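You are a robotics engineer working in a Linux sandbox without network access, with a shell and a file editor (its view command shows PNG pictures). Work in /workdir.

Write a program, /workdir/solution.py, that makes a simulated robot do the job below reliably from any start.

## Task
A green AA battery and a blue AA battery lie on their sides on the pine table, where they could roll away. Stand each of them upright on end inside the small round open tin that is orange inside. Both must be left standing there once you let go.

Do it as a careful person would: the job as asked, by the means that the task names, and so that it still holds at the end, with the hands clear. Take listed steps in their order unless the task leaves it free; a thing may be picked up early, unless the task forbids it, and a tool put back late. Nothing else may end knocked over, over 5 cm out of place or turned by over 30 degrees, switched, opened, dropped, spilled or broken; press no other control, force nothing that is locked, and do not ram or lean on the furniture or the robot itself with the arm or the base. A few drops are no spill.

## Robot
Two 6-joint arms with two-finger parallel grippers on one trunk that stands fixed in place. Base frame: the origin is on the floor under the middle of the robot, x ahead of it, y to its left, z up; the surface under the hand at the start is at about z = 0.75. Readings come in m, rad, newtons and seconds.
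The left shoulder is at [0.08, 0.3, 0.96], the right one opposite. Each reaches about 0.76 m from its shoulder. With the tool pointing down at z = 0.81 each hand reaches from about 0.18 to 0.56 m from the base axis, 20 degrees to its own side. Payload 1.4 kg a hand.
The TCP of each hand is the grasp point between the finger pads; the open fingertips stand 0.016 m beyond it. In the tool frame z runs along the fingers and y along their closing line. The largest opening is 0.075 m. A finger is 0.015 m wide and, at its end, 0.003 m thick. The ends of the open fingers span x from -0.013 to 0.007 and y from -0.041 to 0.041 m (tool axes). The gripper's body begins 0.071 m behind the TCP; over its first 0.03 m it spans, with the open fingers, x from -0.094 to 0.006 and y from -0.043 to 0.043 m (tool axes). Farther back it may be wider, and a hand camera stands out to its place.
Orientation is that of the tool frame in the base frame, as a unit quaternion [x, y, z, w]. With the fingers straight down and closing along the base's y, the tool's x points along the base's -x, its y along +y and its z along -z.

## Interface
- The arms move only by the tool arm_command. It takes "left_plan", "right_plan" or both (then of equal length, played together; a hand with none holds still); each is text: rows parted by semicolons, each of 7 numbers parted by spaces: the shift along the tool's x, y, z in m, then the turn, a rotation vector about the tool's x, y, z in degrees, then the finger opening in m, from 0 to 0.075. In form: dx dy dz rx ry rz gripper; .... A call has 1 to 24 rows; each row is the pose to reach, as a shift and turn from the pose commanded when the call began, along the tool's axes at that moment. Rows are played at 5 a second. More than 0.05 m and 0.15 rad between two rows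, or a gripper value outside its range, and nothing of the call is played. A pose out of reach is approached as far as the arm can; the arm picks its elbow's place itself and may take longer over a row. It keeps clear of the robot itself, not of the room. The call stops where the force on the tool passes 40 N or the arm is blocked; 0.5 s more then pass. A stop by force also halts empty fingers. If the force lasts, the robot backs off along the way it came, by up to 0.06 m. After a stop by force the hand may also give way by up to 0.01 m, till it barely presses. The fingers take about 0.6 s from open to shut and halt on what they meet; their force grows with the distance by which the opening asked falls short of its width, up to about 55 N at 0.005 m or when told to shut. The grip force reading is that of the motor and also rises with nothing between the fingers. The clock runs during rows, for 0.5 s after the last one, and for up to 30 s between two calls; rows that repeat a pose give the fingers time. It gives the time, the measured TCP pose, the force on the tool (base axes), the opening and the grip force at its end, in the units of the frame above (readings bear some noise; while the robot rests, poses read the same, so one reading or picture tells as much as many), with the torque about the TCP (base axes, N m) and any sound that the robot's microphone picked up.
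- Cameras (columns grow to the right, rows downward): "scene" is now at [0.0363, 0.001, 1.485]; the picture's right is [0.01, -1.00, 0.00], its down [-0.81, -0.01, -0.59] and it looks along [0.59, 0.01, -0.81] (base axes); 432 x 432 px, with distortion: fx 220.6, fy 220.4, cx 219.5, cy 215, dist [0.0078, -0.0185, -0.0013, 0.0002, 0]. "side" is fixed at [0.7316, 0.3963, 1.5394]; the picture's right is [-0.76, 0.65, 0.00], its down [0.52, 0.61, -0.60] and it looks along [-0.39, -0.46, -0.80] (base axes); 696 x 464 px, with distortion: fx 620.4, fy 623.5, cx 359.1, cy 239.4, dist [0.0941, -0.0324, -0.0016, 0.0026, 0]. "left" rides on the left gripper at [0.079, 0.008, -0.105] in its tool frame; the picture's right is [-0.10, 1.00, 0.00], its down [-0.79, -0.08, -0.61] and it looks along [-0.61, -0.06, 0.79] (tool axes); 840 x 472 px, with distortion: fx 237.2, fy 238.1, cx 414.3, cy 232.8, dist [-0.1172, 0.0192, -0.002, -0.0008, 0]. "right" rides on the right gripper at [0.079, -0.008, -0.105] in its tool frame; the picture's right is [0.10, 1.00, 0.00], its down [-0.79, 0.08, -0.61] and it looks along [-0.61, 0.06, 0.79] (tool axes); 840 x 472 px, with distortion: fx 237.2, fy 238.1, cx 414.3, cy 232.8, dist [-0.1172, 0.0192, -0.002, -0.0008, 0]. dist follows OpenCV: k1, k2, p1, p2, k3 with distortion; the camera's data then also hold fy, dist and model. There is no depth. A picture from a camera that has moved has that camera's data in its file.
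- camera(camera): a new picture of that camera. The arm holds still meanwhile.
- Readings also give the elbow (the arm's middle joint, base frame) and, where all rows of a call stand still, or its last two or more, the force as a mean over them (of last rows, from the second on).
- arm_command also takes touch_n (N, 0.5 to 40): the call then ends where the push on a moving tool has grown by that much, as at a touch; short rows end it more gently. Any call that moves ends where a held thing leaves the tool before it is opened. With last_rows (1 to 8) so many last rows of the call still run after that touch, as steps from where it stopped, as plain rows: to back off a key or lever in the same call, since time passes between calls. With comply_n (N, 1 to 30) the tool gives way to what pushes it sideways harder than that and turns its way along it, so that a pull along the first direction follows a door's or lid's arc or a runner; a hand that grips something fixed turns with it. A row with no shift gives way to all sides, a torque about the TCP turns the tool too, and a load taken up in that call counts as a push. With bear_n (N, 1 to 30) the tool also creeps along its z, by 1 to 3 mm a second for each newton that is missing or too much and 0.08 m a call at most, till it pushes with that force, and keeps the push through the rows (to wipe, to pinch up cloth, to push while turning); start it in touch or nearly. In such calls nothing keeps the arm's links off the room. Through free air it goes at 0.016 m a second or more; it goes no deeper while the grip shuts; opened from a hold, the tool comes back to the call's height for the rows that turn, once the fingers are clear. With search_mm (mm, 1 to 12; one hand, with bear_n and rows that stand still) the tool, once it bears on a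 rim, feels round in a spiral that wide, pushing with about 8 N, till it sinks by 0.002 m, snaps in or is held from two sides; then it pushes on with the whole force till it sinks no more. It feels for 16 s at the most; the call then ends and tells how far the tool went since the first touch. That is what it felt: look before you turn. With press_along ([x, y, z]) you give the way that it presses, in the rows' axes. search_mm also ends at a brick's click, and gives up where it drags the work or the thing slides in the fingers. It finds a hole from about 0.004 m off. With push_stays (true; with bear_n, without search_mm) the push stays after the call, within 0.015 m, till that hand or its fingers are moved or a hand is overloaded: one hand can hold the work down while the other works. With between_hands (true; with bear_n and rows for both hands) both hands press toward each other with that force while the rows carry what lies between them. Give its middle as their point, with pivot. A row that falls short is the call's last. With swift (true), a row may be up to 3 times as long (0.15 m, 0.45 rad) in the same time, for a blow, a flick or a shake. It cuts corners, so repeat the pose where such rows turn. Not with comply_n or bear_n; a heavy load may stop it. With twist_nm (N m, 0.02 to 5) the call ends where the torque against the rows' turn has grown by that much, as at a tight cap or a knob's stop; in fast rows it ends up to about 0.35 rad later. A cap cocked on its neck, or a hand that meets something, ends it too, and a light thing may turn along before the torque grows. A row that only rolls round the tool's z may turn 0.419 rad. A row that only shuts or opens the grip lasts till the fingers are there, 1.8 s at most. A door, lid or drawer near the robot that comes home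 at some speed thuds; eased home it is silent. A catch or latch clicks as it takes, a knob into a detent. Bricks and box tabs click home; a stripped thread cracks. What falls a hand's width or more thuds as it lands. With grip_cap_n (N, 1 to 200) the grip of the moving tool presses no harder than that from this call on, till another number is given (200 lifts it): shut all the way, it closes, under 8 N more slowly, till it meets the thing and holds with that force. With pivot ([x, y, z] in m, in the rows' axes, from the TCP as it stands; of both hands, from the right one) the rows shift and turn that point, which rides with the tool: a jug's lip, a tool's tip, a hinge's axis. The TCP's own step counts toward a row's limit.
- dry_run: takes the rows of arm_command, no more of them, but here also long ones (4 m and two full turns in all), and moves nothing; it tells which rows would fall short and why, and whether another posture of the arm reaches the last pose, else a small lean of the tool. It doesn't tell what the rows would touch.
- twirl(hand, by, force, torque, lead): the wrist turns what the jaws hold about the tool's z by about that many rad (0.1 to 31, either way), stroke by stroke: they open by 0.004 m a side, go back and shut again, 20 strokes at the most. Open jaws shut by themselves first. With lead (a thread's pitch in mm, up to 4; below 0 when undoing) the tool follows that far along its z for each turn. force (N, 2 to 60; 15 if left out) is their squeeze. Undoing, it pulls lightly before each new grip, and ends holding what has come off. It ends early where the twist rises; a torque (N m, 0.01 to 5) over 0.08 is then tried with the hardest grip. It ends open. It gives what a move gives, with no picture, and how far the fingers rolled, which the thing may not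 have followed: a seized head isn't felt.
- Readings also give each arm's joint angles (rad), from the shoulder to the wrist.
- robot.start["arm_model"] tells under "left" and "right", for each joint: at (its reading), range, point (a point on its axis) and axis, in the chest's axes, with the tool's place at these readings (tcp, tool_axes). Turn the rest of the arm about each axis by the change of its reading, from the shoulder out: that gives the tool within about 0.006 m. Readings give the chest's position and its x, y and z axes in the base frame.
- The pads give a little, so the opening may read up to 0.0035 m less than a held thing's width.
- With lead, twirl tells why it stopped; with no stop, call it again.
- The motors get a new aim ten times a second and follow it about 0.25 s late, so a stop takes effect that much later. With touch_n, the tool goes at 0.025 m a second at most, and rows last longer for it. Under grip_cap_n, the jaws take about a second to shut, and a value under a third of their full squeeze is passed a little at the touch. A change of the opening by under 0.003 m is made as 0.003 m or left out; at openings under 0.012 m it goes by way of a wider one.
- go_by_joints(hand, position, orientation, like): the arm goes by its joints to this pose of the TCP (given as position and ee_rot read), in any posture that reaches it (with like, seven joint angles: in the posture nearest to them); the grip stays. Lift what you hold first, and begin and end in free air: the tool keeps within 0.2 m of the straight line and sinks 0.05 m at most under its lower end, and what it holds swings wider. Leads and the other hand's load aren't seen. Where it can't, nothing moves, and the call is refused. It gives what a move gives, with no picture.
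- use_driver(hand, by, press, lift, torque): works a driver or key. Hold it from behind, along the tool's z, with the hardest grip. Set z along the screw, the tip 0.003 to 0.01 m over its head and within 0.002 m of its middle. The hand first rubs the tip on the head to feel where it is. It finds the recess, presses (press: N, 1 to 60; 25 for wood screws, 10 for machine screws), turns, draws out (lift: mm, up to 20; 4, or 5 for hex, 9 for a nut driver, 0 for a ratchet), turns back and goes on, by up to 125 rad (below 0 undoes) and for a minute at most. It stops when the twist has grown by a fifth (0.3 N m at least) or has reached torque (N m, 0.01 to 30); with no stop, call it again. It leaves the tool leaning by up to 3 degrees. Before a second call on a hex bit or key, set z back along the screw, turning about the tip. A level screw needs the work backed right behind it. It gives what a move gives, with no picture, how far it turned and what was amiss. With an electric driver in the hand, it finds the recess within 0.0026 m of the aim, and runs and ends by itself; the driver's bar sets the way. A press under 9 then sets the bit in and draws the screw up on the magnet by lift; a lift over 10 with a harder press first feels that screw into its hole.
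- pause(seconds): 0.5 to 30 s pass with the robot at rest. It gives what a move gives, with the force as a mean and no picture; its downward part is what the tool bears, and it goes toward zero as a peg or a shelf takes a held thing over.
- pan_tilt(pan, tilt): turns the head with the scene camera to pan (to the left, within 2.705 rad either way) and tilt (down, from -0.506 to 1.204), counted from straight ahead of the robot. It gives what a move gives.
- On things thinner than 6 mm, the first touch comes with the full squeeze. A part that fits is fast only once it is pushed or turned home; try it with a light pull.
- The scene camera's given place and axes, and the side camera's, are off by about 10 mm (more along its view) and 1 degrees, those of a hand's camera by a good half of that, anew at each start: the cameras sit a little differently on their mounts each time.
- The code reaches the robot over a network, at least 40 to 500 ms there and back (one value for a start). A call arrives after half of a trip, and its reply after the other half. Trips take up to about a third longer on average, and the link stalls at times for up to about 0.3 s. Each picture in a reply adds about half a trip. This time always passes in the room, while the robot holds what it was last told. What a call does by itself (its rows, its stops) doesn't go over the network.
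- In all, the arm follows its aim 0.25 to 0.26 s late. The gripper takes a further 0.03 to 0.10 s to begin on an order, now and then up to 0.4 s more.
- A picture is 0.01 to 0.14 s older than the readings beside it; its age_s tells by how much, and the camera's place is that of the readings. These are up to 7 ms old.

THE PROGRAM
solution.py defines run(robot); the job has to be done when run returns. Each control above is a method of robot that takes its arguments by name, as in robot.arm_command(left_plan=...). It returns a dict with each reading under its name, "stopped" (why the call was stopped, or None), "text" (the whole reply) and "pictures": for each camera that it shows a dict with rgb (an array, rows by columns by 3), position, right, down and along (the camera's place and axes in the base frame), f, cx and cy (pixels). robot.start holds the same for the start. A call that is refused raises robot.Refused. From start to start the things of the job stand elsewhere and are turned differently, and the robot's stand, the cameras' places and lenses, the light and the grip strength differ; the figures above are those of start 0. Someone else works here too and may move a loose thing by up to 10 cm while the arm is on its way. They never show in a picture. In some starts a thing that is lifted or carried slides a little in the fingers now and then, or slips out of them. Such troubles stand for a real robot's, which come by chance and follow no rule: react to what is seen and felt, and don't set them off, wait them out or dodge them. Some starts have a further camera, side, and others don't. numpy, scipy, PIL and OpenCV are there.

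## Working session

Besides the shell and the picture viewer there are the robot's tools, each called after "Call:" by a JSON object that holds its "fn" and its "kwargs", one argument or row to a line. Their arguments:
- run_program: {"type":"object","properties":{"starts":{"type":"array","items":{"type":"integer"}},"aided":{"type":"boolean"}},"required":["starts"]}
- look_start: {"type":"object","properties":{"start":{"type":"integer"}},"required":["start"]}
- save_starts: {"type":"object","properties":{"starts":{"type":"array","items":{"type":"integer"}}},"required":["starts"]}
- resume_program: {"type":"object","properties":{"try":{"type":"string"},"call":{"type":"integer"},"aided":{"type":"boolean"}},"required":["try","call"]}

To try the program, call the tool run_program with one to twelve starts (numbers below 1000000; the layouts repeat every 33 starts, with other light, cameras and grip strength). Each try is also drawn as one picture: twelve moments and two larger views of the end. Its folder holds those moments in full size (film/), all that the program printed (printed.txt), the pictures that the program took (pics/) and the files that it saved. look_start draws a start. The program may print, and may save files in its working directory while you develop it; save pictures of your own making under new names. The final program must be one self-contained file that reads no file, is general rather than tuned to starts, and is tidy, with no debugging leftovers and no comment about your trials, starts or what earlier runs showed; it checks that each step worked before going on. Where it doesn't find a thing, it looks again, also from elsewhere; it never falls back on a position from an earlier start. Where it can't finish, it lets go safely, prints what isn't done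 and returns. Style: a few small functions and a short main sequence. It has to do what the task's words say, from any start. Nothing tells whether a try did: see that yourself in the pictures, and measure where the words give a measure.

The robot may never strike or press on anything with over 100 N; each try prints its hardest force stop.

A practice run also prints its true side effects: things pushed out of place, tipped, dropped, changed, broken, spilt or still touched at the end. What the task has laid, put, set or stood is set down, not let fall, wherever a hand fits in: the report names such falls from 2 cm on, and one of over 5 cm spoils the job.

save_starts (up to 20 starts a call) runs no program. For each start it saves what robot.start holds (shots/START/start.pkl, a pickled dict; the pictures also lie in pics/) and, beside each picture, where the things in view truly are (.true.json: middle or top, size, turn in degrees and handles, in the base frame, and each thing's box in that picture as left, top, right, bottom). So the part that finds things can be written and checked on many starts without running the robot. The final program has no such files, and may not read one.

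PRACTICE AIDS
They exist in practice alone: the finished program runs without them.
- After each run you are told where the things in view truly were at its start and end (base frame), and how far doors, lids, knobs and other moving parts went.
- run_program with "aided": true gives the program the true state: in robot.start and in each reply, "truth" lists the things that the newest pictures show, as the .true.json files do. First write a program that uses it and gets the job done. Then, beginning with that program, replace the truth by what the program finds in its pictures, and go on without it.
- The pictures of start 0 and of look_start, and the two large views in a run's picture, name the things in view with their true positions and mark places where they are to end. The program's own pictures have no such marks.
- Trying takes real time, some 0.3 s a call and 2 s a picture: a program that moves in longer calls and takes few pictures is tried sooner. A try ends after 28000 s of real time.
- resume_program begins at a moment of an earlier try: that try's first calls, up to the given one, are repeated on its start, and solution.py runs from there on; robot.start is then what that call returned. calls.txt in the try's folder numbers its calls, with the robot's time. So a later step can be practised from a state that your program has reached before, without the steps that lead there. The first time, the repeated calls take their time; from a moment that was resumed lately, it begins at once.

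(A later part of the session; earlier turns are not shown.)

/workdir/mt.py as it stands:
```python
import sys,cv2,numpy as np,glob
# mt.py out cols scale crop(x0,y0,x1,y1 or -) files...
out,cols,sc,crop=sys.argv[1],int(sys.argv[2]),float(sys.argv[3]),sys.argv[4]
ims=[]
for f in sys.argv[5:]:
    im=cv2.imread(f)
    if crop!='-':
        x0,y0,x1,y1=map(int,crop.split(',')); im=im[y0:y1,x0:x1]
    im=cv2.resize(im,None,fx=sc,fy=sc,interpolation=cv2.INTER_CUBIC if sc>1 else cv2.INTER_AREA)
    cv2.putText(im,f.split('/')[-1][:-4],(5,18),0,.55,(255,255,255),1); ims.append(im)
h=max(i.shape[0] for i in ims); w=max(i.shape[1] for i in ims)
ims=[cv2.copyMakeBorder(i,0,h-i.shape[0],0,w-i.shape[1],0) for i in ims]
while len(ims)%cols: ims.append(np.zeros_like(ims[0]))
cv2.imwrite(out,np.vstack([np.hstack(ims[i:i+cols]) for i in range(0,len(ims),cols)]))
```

```bash
cd /workdir && cut -c1-170 runs/009_start0/trace.txt; ls runs/009_start0
```

```text
  #1 l t1.2 [0.3971 0.3025 0.9846] lag [-0.6 -0.1 -5.4] [ 0.   0.9 -0.1] F[-0.6, 0.1, -4.3] w0.075 
  #2 l t3.0 [0.1359 0.5087 0.9898] lag [ 0.7  2.1 -0.2] [ 0.1  0.5 -0.4] F[1.2, 3.5, 2.2] w0.075 
  #3 r t4.3 [ 0.3969 -0.3029  0.9852] lag [-1.2 -0.5 -4.8] [ 0.1  0.8 -0. ] F[-1.7, -0.4, -2.8] w0.075 
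  #4 r t6.2 [ 0.1343 -0.5094  0.9895] lag [-0.9 -2.6 -0.5] [-0.2  0.4  0.4] F[2.6, -4.2, 2.2] w0.075 
  #6 pic scene [[0.468, 0.178, 0.757] y43.0 t0] [[0.578, -0.149, 0.757] y85.0 t0]
scene [0.635 0.025 0.829] [0.615  0.0236 0.829 ] [1. 0. 0.] 0.91 287
battery green Battery(centre=array([0.464 , 0.1733, 0.7571]), axis=array([ 0.7468,  0.665 , -0.    ]))
plan left (20, 0, 1) None
  #7 l t9.3 [0.1352 0.507  0.9895] lag [-0.   0.4 -0.5] [-0.1  0.3 -0.2] F[1.7, 2.6, 1.2] w0.075 
travel left 0.0 0.025
  #8 l t11.3 [0.4774 0.1807 0.8081] lag [ 2.1 -2.8  3.7] [ 0.1 -1.  -0.5] F[-11.6, 0.6, 2.0] w0.075 
  #9 pic left [[0.468, 0.178, 0.757] y43.0 t0] [[0.578, -0.149, 0.757] y85.0 t0]
mount [-0.0019  0.003   0.0063] 0.6406
seen Battery(centre=array([0.4656, 0.176 , 0.7571]), axis=array([0.7631, 0.6463, 0.    ]))
  #10 l t13.2 [0.473  0.1875 0.7839] lag [-2.2 -1.2  3.2] [ 0.   0.1 -0. ] F[-9.8, 0.3, 1.6] w0.0361 
  #11 pic left [[0.468, 0.178, 0.757] y43.0 t0] [[0.578, -0.149, 0.757] y85.0 t0]
seen Battery(centre=array([0.4581, 0.1707, 0.7571]), axis=array([-0.7612, -0.6485,  0.    ]))
  #12 l t15.2 [0.4723 0.1875 0.8127] lag [-2.9 -1.2 -8. ] [0.1 1.  0. ] F[8.2, -0.5, -2.9] w0.0361 
plan left (25, 0, 1) None
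  #13 l t16.7 [0.4723 0.1875 0.8125] lag [-2.9 -1.2 -8.2] [0.1 1.  0. ] F[1.6, -0.2, -1.7] w0.075 
travel left 0.84 0.025
  #14 l t17.9 [0.4711 0.1873 0.8353] lag [-1.2 -0.2 -4.6] [-0.   0.7 -0.4] F[5.3, -1.6, -1.3] w0.075 
  #15 l t19.9 [0.4449 0.1603 0.835 ] lag [-0.6  0.3 -5. ] [-0.   0.6  0. ] F[3.6, -2.7, -0.8] w0.075 
  #16 l t21.0 [0.4477 0.1583 0.8087] lag [ 2.2 -1.7  5. ] [-0.8 -0.3  0.2] F[0.8, 0.7, 2.9] w0.075 
  #17 pic left [[0.468, 0.178, 0.757] y43.0 t0] [[0.578, -0.149, 0.757] y85.0 t0]
seen Battery(centre=array([0.4703, 0.171 , 0.7571]), axis=array([0.765, 0.644, 0.   ]))
  #18 l t23.0 [0.4437 0.1617 0.8372] lag [-1.8  1.7 -6.5] [-0.   0.7  0.2] F[1.2, -0.3, -2.2] w0.075 
plan left (25, -8, 1) None
  #19 l t24.1 [0.4437 0.1615 0.8372] lag [-1.8  1.5 -6.5] [-0.   0.8  0.1] F[0.2, -0.5, -1.4] w0.075 
travel left 0.84 0.025
  #20 l t26.3 [0.4832 0.1831 0.8435] lag [0.9 0.8 3.5] [ 0.4 -0.7 -0.3] F[0.2, -0.4, -0.1] w0.075 
  #21 l t27.4 [0.484  0.1828 0.8085] lag [1.7 0.5 4.9] [ 0.2 -0.7  0.1] F[-1.5, 0.7, 1.8] w0.075 
  #22 pic left [[0.468, 0.178, 0.757] y43.0 t0] [[0.578, -0.149, 0.757] y85.0 t0]
seen Battery(centre=array([0.4654, 0.1755, 0.7571]), axis=array([ 0.7594,  0.6506, -0.    ]))
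  #23 l t29.3 [0.4778 0.1847 0.784 ] lag [ 2.  -1.8  5.3] [ 0.3 -0.6 -0.4] F[4.2, 0.5, 0.6] w0.0361 
  #24 pic left [[0.468, 0.178, 0.757] y43.0 t0] [[0.578, -0.149, 0.757] y85.0 t0]
seen Battery(centre=array([0.4647, 0.1763, 0.7571]), axis=array([0.7597, 0.6502, 0.    ]))
  #25 l t30.9 [0.4776 0.1884 0.7767] lag [ 2.9 -1.2  6.4] [ 0.1 -0.7 -0.4] F[-0.1, 0.0, 1.5] w0.0361 
  #26 l t32.0 [0.4751 0.1888 0.77  ] lag [ 0.4 -0.8  3.7] [ 0.3  0.  -0.2] F[-4.7, -0.2, 1.1] w0.0361 
  #27 l t33.1 [0.4764 0.1887 0.7695] lag [ 1.7 -0.9  7.2] [ 0.2 -0.4 -0.3] F[-1.0, -0.7, 3.0] w0.0361 
  #28 pic left [[0.468, 0.178, 0.757] y43.0 t0] [[0.578, -0.149, 0.757] y85.0 t0]
seen Battery(centre=array([0.4632, 0.1771, 0.7631]), axis=array([0.7618, 0.6478, 0.    ]))
  #29 l t35.1 [0.4743 0.19   0.7683] lag [-0.4  0.4  6. ] [ 0.3  0.2 -0.2] F[-2.6, -0.8, 1.7] w0.0129 
  #30 l t36.6 [0.4722 0.1903 0.8058] lag [-2.1  0.3 -7.5] [ 0.4  1.  -0.1] F[-6.4, -0.4, -1.0] w0.0129 
travel left 0.96 0.01
  #31 l t37.9 [0.5137 0.1887 0.9561] lag [ 2.9 -0.1  5.4] [ 0.8 -1.7 -0.1] F[1.5, -0.2, 1.4] w0.0129 
  #32 l t39.7 [0.5778 0.0505 0.953 ] lag [ 0.9  0.2 -7. ] [ 0.2  1.1 -0.1] F[4.8, -1.2, -0.5] w0.0129 
  #33 l t40.9 [0.5776 0.0512 0.9412] lag [0.7 0.9 7.2] [-0.5 -0.3  0.1] F[2.5, -1.6, 2.0] w0.0129 
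  #34 pic left [[0.587, 0.047, 0.92] y67.0 t90] [[0.578, -0.149, 0.757] y85.0 t0]
held -0.035 0.0105 0.0024 0.0141
tin [ 0.0159  0.0036  0.0047  0.0226 -0.0411 -0.001  -0.0012] 0.7321 0.76
over [ 1.6543 -2.3063  0.0159] 0.0611 [ 0.0462 -0.0169  0.0011]
  #35 l t43.0 [0.6204 0.0359 0.9065] lag [-3.9  1.9  0.5] [-0.1  0.6 -0.1] F[-9.6, 4.5, 0.7] w0.0129 
  #36 pic left [[0.63, 0.032, 0.884] y114.0 t90] [[0.578, -0.149, 0.757] y85.0 t0]
held -0.0349 0.0109 0.0025 0.0137
tin [-0.0004 -0.0002 -0.0001  0.0245 -0.0394 -0.0017 -0.0007] 0.8571 0.72
over [-0.2669 -0.8324 -0.0309] 0.0252 [ 0.0046 -0.001  -0.0002]
  #37 l t45.3 [0.6256 0.0337 0.8895] lag [-3.9  0.3  0.8] [ 0.3  1.1 -0.3] F[-9.2, 4.2, 1.3] w0.0129 
  #38 l t46.9 [0.6299 0.0333 0.8855] lag [-0.1 -2.   7.2] [ 0.  -0.  -0.2] F[-0.9, -1.0, 2.2] w0.0129 
down [-0.004   0.0022 -0.0043]
  #39 pic left [[0.64, 0.029, 0.864] y160.0 t92] [[0.578, -0.149, 0.757] y85.0 t0]
  #40 l t49.2 [0.6304 0.0334 0.8851] lag [ 0.4 -1.9  6.8] [ 0.  -0.1 -0.2] F[-0.4, -1.0, 2.1] w0.0221 
  #41 l t50.4 [0.6313 0.0332 0.8856] lag [ 1.3 -2.1  7.3] [-0.2 -0.5 -0.2] F[0.9, -1.4, 1.6] w0.0361 
open
  #42 pic left [[0.641, 0.028, 0.858] y122.0 t90] [[0.578, -0.149, 0.757] y85.0 t0]
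  #43 l t53.3 [0.5787 0.0577 0.9211] lag [ 1.4 -1.6 -4.5] [ 0.1  0.  -0.2] F[5.8, -2.4, -3.4] w0.0361 
  #44 pic left [[0.641, 0.028, 0.858] y122.0 t90] [[0.578, -0.149, 0.757] y85.0 t0]
tin [ 0.0013  0.0008  0.0008  0.0241 -0.0406 -0.0022 -0.0004] 0.8393 0.77
upright green 576 0.0152 0.0436 -0.0126 0.0002
upright green 20 -0.069 -0.0652 -0.2323 -0.2289
upright blue 405 -0.0576 -0.0423 0.1385 0.165
  #45 l t55.1 [0.5783 0.057  0.9835] lag [-0.6 -1.  -6.5] [ 0.   0.  -0.2] F[3.6, -2.2, -1.9] w0.0361 
  #46 l t57.2 [0.1356 0.5097 0.9891] lag [ 0.4  3.1 -0.9] [ 0.5  0.3 -0.4] F[3.5, 5.8, 2.2] w0.0361 
  #48 pic scene [[0.641, 0.028, 0.858] y122.0 t90] [[0.578, -0.149, 0.757] y85.0 t0]
scene [0.635 0.025 0.829] [0.6144 0.0244 0.829 ] [1. 0. 0.] 0.91 322
battery blue Battery(centre=array([ 0.5691, -0.1525,  0.7571]), axis=array([ 0.018 ,  0.9998, -0.    ]))
plan right (15, 0, -1) Battery(centre=array([ 0.51  , -0.12  ,  0.7571]), axis=array([-0.2892,  0.9573,  0.    ]))
  #49 r t60.3 [ 0.1343 -0.5079  0.9891] lag [-0.9 -1.1 -0.9] [0.  0.4 0.4] F[0.6, -1.2, 0.8] w0.075 
travel right 0.0 0.025
  #50 r t62.2 [ 0.5706 -0.1552  0.8078] lag [1.6 3.3 2.9] [ 0.  -0.8  0.6] F[-11.1, -1.0, 0.9] w0.075 
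  #51 pic right [[0.641, 0.028, 0.858] y122.0 t90] [[0.578, -0.149, 0.757] y85.0 t0]
mount [-0.0057 -0.0009  0.0007] 0.875
seen Battery(centre=array([ 0.5814, -0.148 ,  0.7571]), axis=array([0.1289, 0.9917, 0.    ]))
  #52 r t64.1 [ 0.5805 -0.1575  0.79  ] lag [ 1.5 -0.2  7.9] [ 0.2 -0.4  0.3] F[-1.7, -0.7, 1.3] w0.0361 
  #53 pic right [[0.641, 0.028, 0.858] y122.0 t90] [[0.578, -0.149, 0.757] y85.0 t0]
seen Battery(centre=array([ 0.5813, -0.1481,  0.7571]), axis=array([0.135 , 0.9908, 0.    ]))
  #54 r t65.8 [ 0.5805 -0.1541  0.7743] lag [ 1.5 -0.1  5.3] [ 0.2 -0.5  0. ] F[0.4, -0.7, 1.3] w0.0361 
  #55 r t66.8 [ 0.5816 -0.1537  0.7738] lag [2.6 0.3 8.8] [ 0.2 -0.9  0.1] F[4.9, 0.5, 0.3] w0.0361 
  #56 pic right [[0.641, 0.028, 0.858] y122.0 t90] [[0.578, -0.149, 0.757] y85.0 t0]
seen Battery(centre=array([ 0.5808, -0.1436,  0.766 ]), axis=array([0.1153, 0.9933, 0.    ]))
  #57 r t68.6 [ 0.5785 -0.1515  0.7699] lag [ 1.  -1.6  4.9] [-0.  -0.6 -0.3] F[-14.7, -1.5, 2.8] w0.0361 
  #58 pic right [[0.641, 0.028, 0.858] y122.0 t90] [[0.578, -0.149, 0.757] y85.0 t0]
seen Battery(centre=array([ 0.5806, -0.1448,  0.762 ]), axis=array([ 0.1173,  0.9931, -0.    ]))
  #59 r t70.5 [ 0.5785 -0.1504  0.7703] lag [ 1.  -0.5  5.3] [-0.  -0.6 -0.3] F[-7.4, -1.7, 1.7] w0.0132 
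  #60 r t72.0 [ 0.5739 -0.1518  0.8026] lag [ -4.6  -1.4 -12.7] [-0.3  1.3 -0.1] F[0.5, 0.2, -3.8] w0.0132 
travel right 0.0 0.025
  #61 r t73.2 [ 0.5106 -0.1278  0.7977] lag [-1.2 -2.  -7.4] [-0.5  0.9 -0.3] F[12.5, 1.2, -2.3] w0.0132 
  #62 r t74.3 [ 0.5134 -0.127   0.7904] lag [ 1.6 -1.2  0.5] [-0.3 -0.1 -0.4] F[3.5, 0.2, 1.1] w0.0132 
  #63 r t75.5 [ 0.5143 -0.1256  0.7827] lag [ 4.2 -1.   6.2] [-0.3 -0.8 -0.6] F[5.9, 0.9, 0.9] w0.0132 
  #64 r t76.6 [ 0.5131 -0.1259  0.7775] lag [ 3.  -1.3  5. ] [-0.4 -0.6 -0.6] F[-0.6, -0.1, 1.1] w0.0132 
  #65 r t77.6 [ 0.513  -0.1257  0.7734] lag [ 2.9 -1.1  4.9] [-0.4 -0.7 -0.6] F[0.4, 0.2, 1.7] w0.0132 
  #66 r t78.7 [ 0.5129 -0.1256  0.77  ] lag [ 2.8 -1.   5.5] [-0.4 -0.7 -0.6] F[0.8, -0.3, 1.4] w0.0132 
  #67 r t79.8 [ 0.5133 -0.1256  0.7693] lag [ 3.2 -1.   8.8] [-0.2 -0.6 -0.5] F[-5.1, 0.1, 2.2] w0.0132 
  #68 r t81.7 [ 0.5136 -0.1262  0.77  ] lag [ 3.5 -1.6  9.5] [-0.2 -0.6 -0.6] F[0.0, 0.0, 0.5] w0.0221 
  #69 r t82.8 [ 0.5136 -0.1262  0.77  ] lag [ 3.5 -1.6  9.5] [-0.2 -0.6 -0.6] F[0.4, -1.1, 0.0] w0.0361 
  #70 r t84.2 [ 0.5106 -0.1268  0.8053] lag [-3.  -0.6 -9.7] [-0.5  1.  -0.1] F[-6.5, -2.6, -1.1] w0.0361 
plan right (25, -8, 1) None
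  #71 r t85.5 [ 0.5115 -0.1273  0.8063] lag [-2.1 -1.1 -8.7] [-0.5  0.8 -0.1] F[4.3, 1.3, -0.8] w0.075 
travel right 0.84 0.013
  #72 r t86.7 [ 0.5086 -0.1281  0.8311] lag [-3.1 -0.4 -8.9] [-0.3  0.9  0.2] F[-0.5, -0.4, -2.6] w0.075 
  #73 r t88.7 [ 0.5051 -0.1035  0.8451] lag [0.8 0.9 5.1] [ 0.9 -0.3 -0.4] F[-3.0, -2.0, 1.2] w0.075 
  #74 r t89.8 [ 0.5053 -0.1028  0.8089] lag [1.  1.6 5.3] [ 1.1 -0.4 -0.3] F[-4.7, -3.7, 2.2] w0.075 
  #75 pic right [[0.641, 0.028, 0.858] y122.0 t90] [[0.51, -0.125, 0.757] y110.0 t0]
seen Battery(centre=array([ 0.5051, -0.1227,  0.7571]), axis=array([-0.292 ,  0.9564, -0.    ]))
  #76 r t91.6 [ 0.4996 -0.1061  0.7851] lag [1.2 2.6 6.8] [ 1.  -0.5 -0.2] F[0.3, 0.5, 2.5] w0.0361 
  #77 pic right [[0.641, 0.028, 0.858] y122.0 t90] [[0.51, -0.125, 0.757] y110.0 t0]
seen Battery(centre=array([ 0.5041, -0.1222,  0.7571]), axis=array([-0.3   ,  0.9539, -0.    ]))
  #78 r t93.3 [ 0.4988 -0.1073  0.7752] lag [1.7 2.  6.4] [ 0.8 -0.5 -0.6] F[-0.6, -0.8, 1.2] w0.0361 
  #79 r t94.4 [ 0.4984 -0.1067  0.7705] lag [1.3 2.6 5.7] [ 0.8 -0.4 -0.4] F[-2.8, -1.7, 2.5] w0.0361 
  #80 r t95.4 [ 0.4987 -0.1067  0.7694] lag [1.6 2.6 8.6] [ 0.7 -0.5 -0.4] F[-2.2, -1.4, 2.5] w0.0361 
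  #81 pic right [[0.641, 0.028, 0.858] y122.0 t90] [[0.51, -0.125, 0.757] y110.0 t0]
seen Battery(centre=array([ 0.5031, -0.1231,  0.763 ]), axis=array([-0.2986,  0.9544, -0.    ]))
  #82 r t97.3 [ 0.4959 -0.1092  0.7682] lag [-1.2  0.1  7.4] [ 0.1  0.3 -0.2] F[2.5, 2.7, 2.0] w0.0129 
  #83 r t98.8 [ 0.4934 -0.1115  0.8046] lag [-2.5 -2.3 -8.6] [-0.5  0.8 -0.1] F[0.0, -0.5, -2.0] w0.0129 
travel right 0.96 0.01
  #84 r t100.0 [ 0.4949 -0.1113  0.9644] lag [ 1.7 -0.1  4.6] [ 1.  -0.8 -0.4] F[-2.9, -2.6, -0.3] w0.0129 
calls.txt
d006_scene.png
d009_mount.png
d034_tin.png
d036_tin.png
d044_tin.png
d048_scene.png
d051_mount.png
film
film.png
log.pkl
pics
printed.txt
solution.py
trace.txt
```

View /workdir/runs/009_start0/film.png

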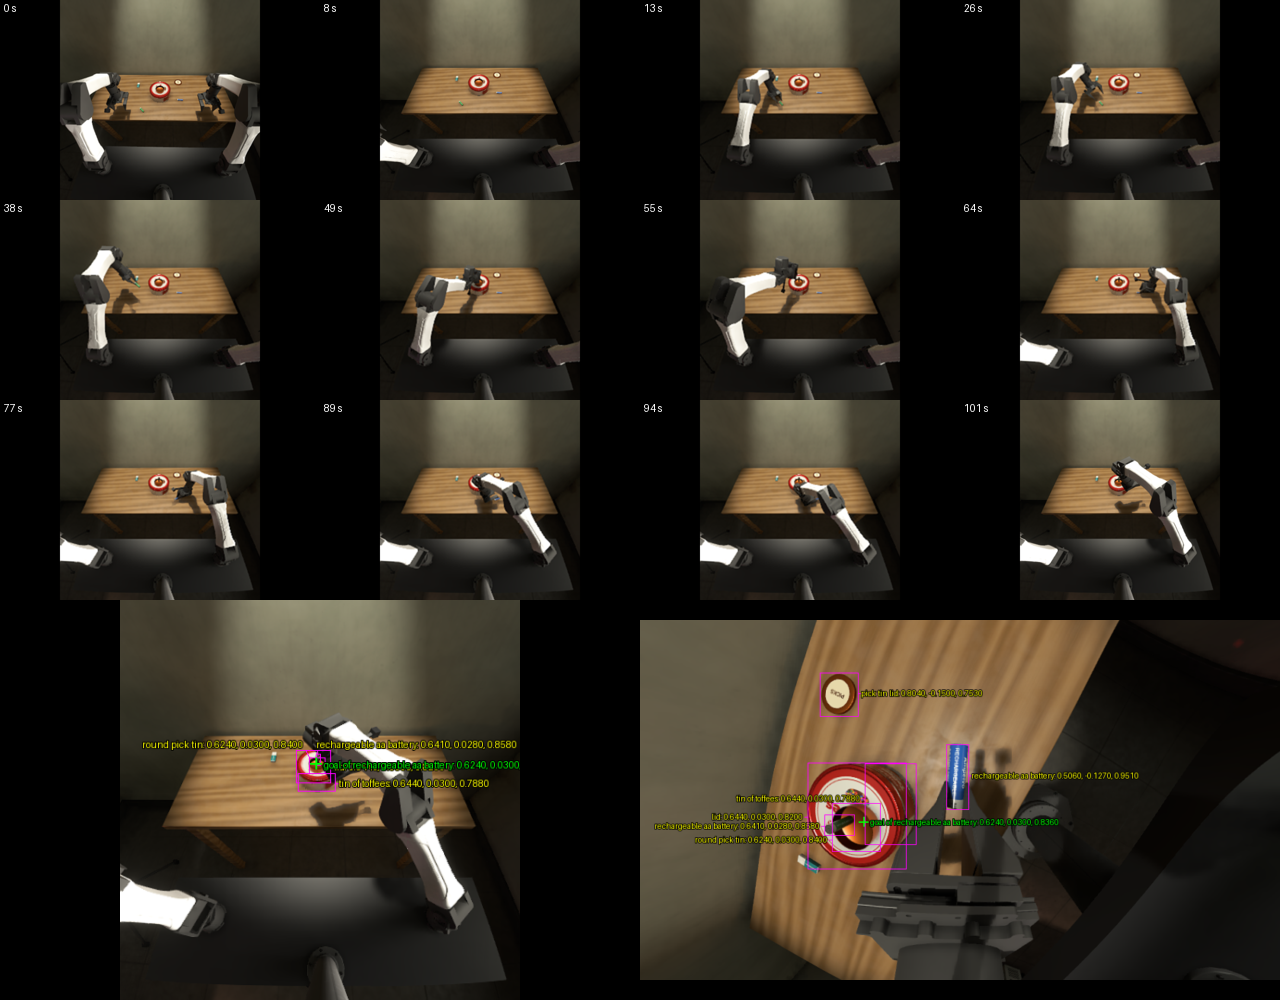

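```bash
cd /workdir && ls runs/009_start0/pics | tr '\n' ' '; python3 mt.py v/a.png 4 1.3 270,90,580,380 $(ls runs/009_start0/pics/*left.png runs/009_start0/pics/*right.png | grep -v 000_ | head -16)
```

```text
000_left.json 000_left.png 000_right.json 000_right.png 000_scene.json 000_scene.png 000_side.json 000_side.png 007_scene.json 007_scene.png 010_left.json 010_left.png 013_left.json 013_left.png 020_left.json 020_left.png 026_left.json 026_left.png 028_left.json 028_left.png 033_left.json 033_left.png 040_left.json 040_left.png 043_left.json 043_left.png 046_left.json 046_left.png 050_left.json 050_left.png 052_left.json 052_left.png 057_scene.json 057_scene.png 060_right.json 060_right.png 063_right.json 063_right.png 066_right.json 066_right.png 068_right.json 068_right.png 089_right.json 089_right.png 091_right.json 091_right.png 096_right.json 096_right.png 
```

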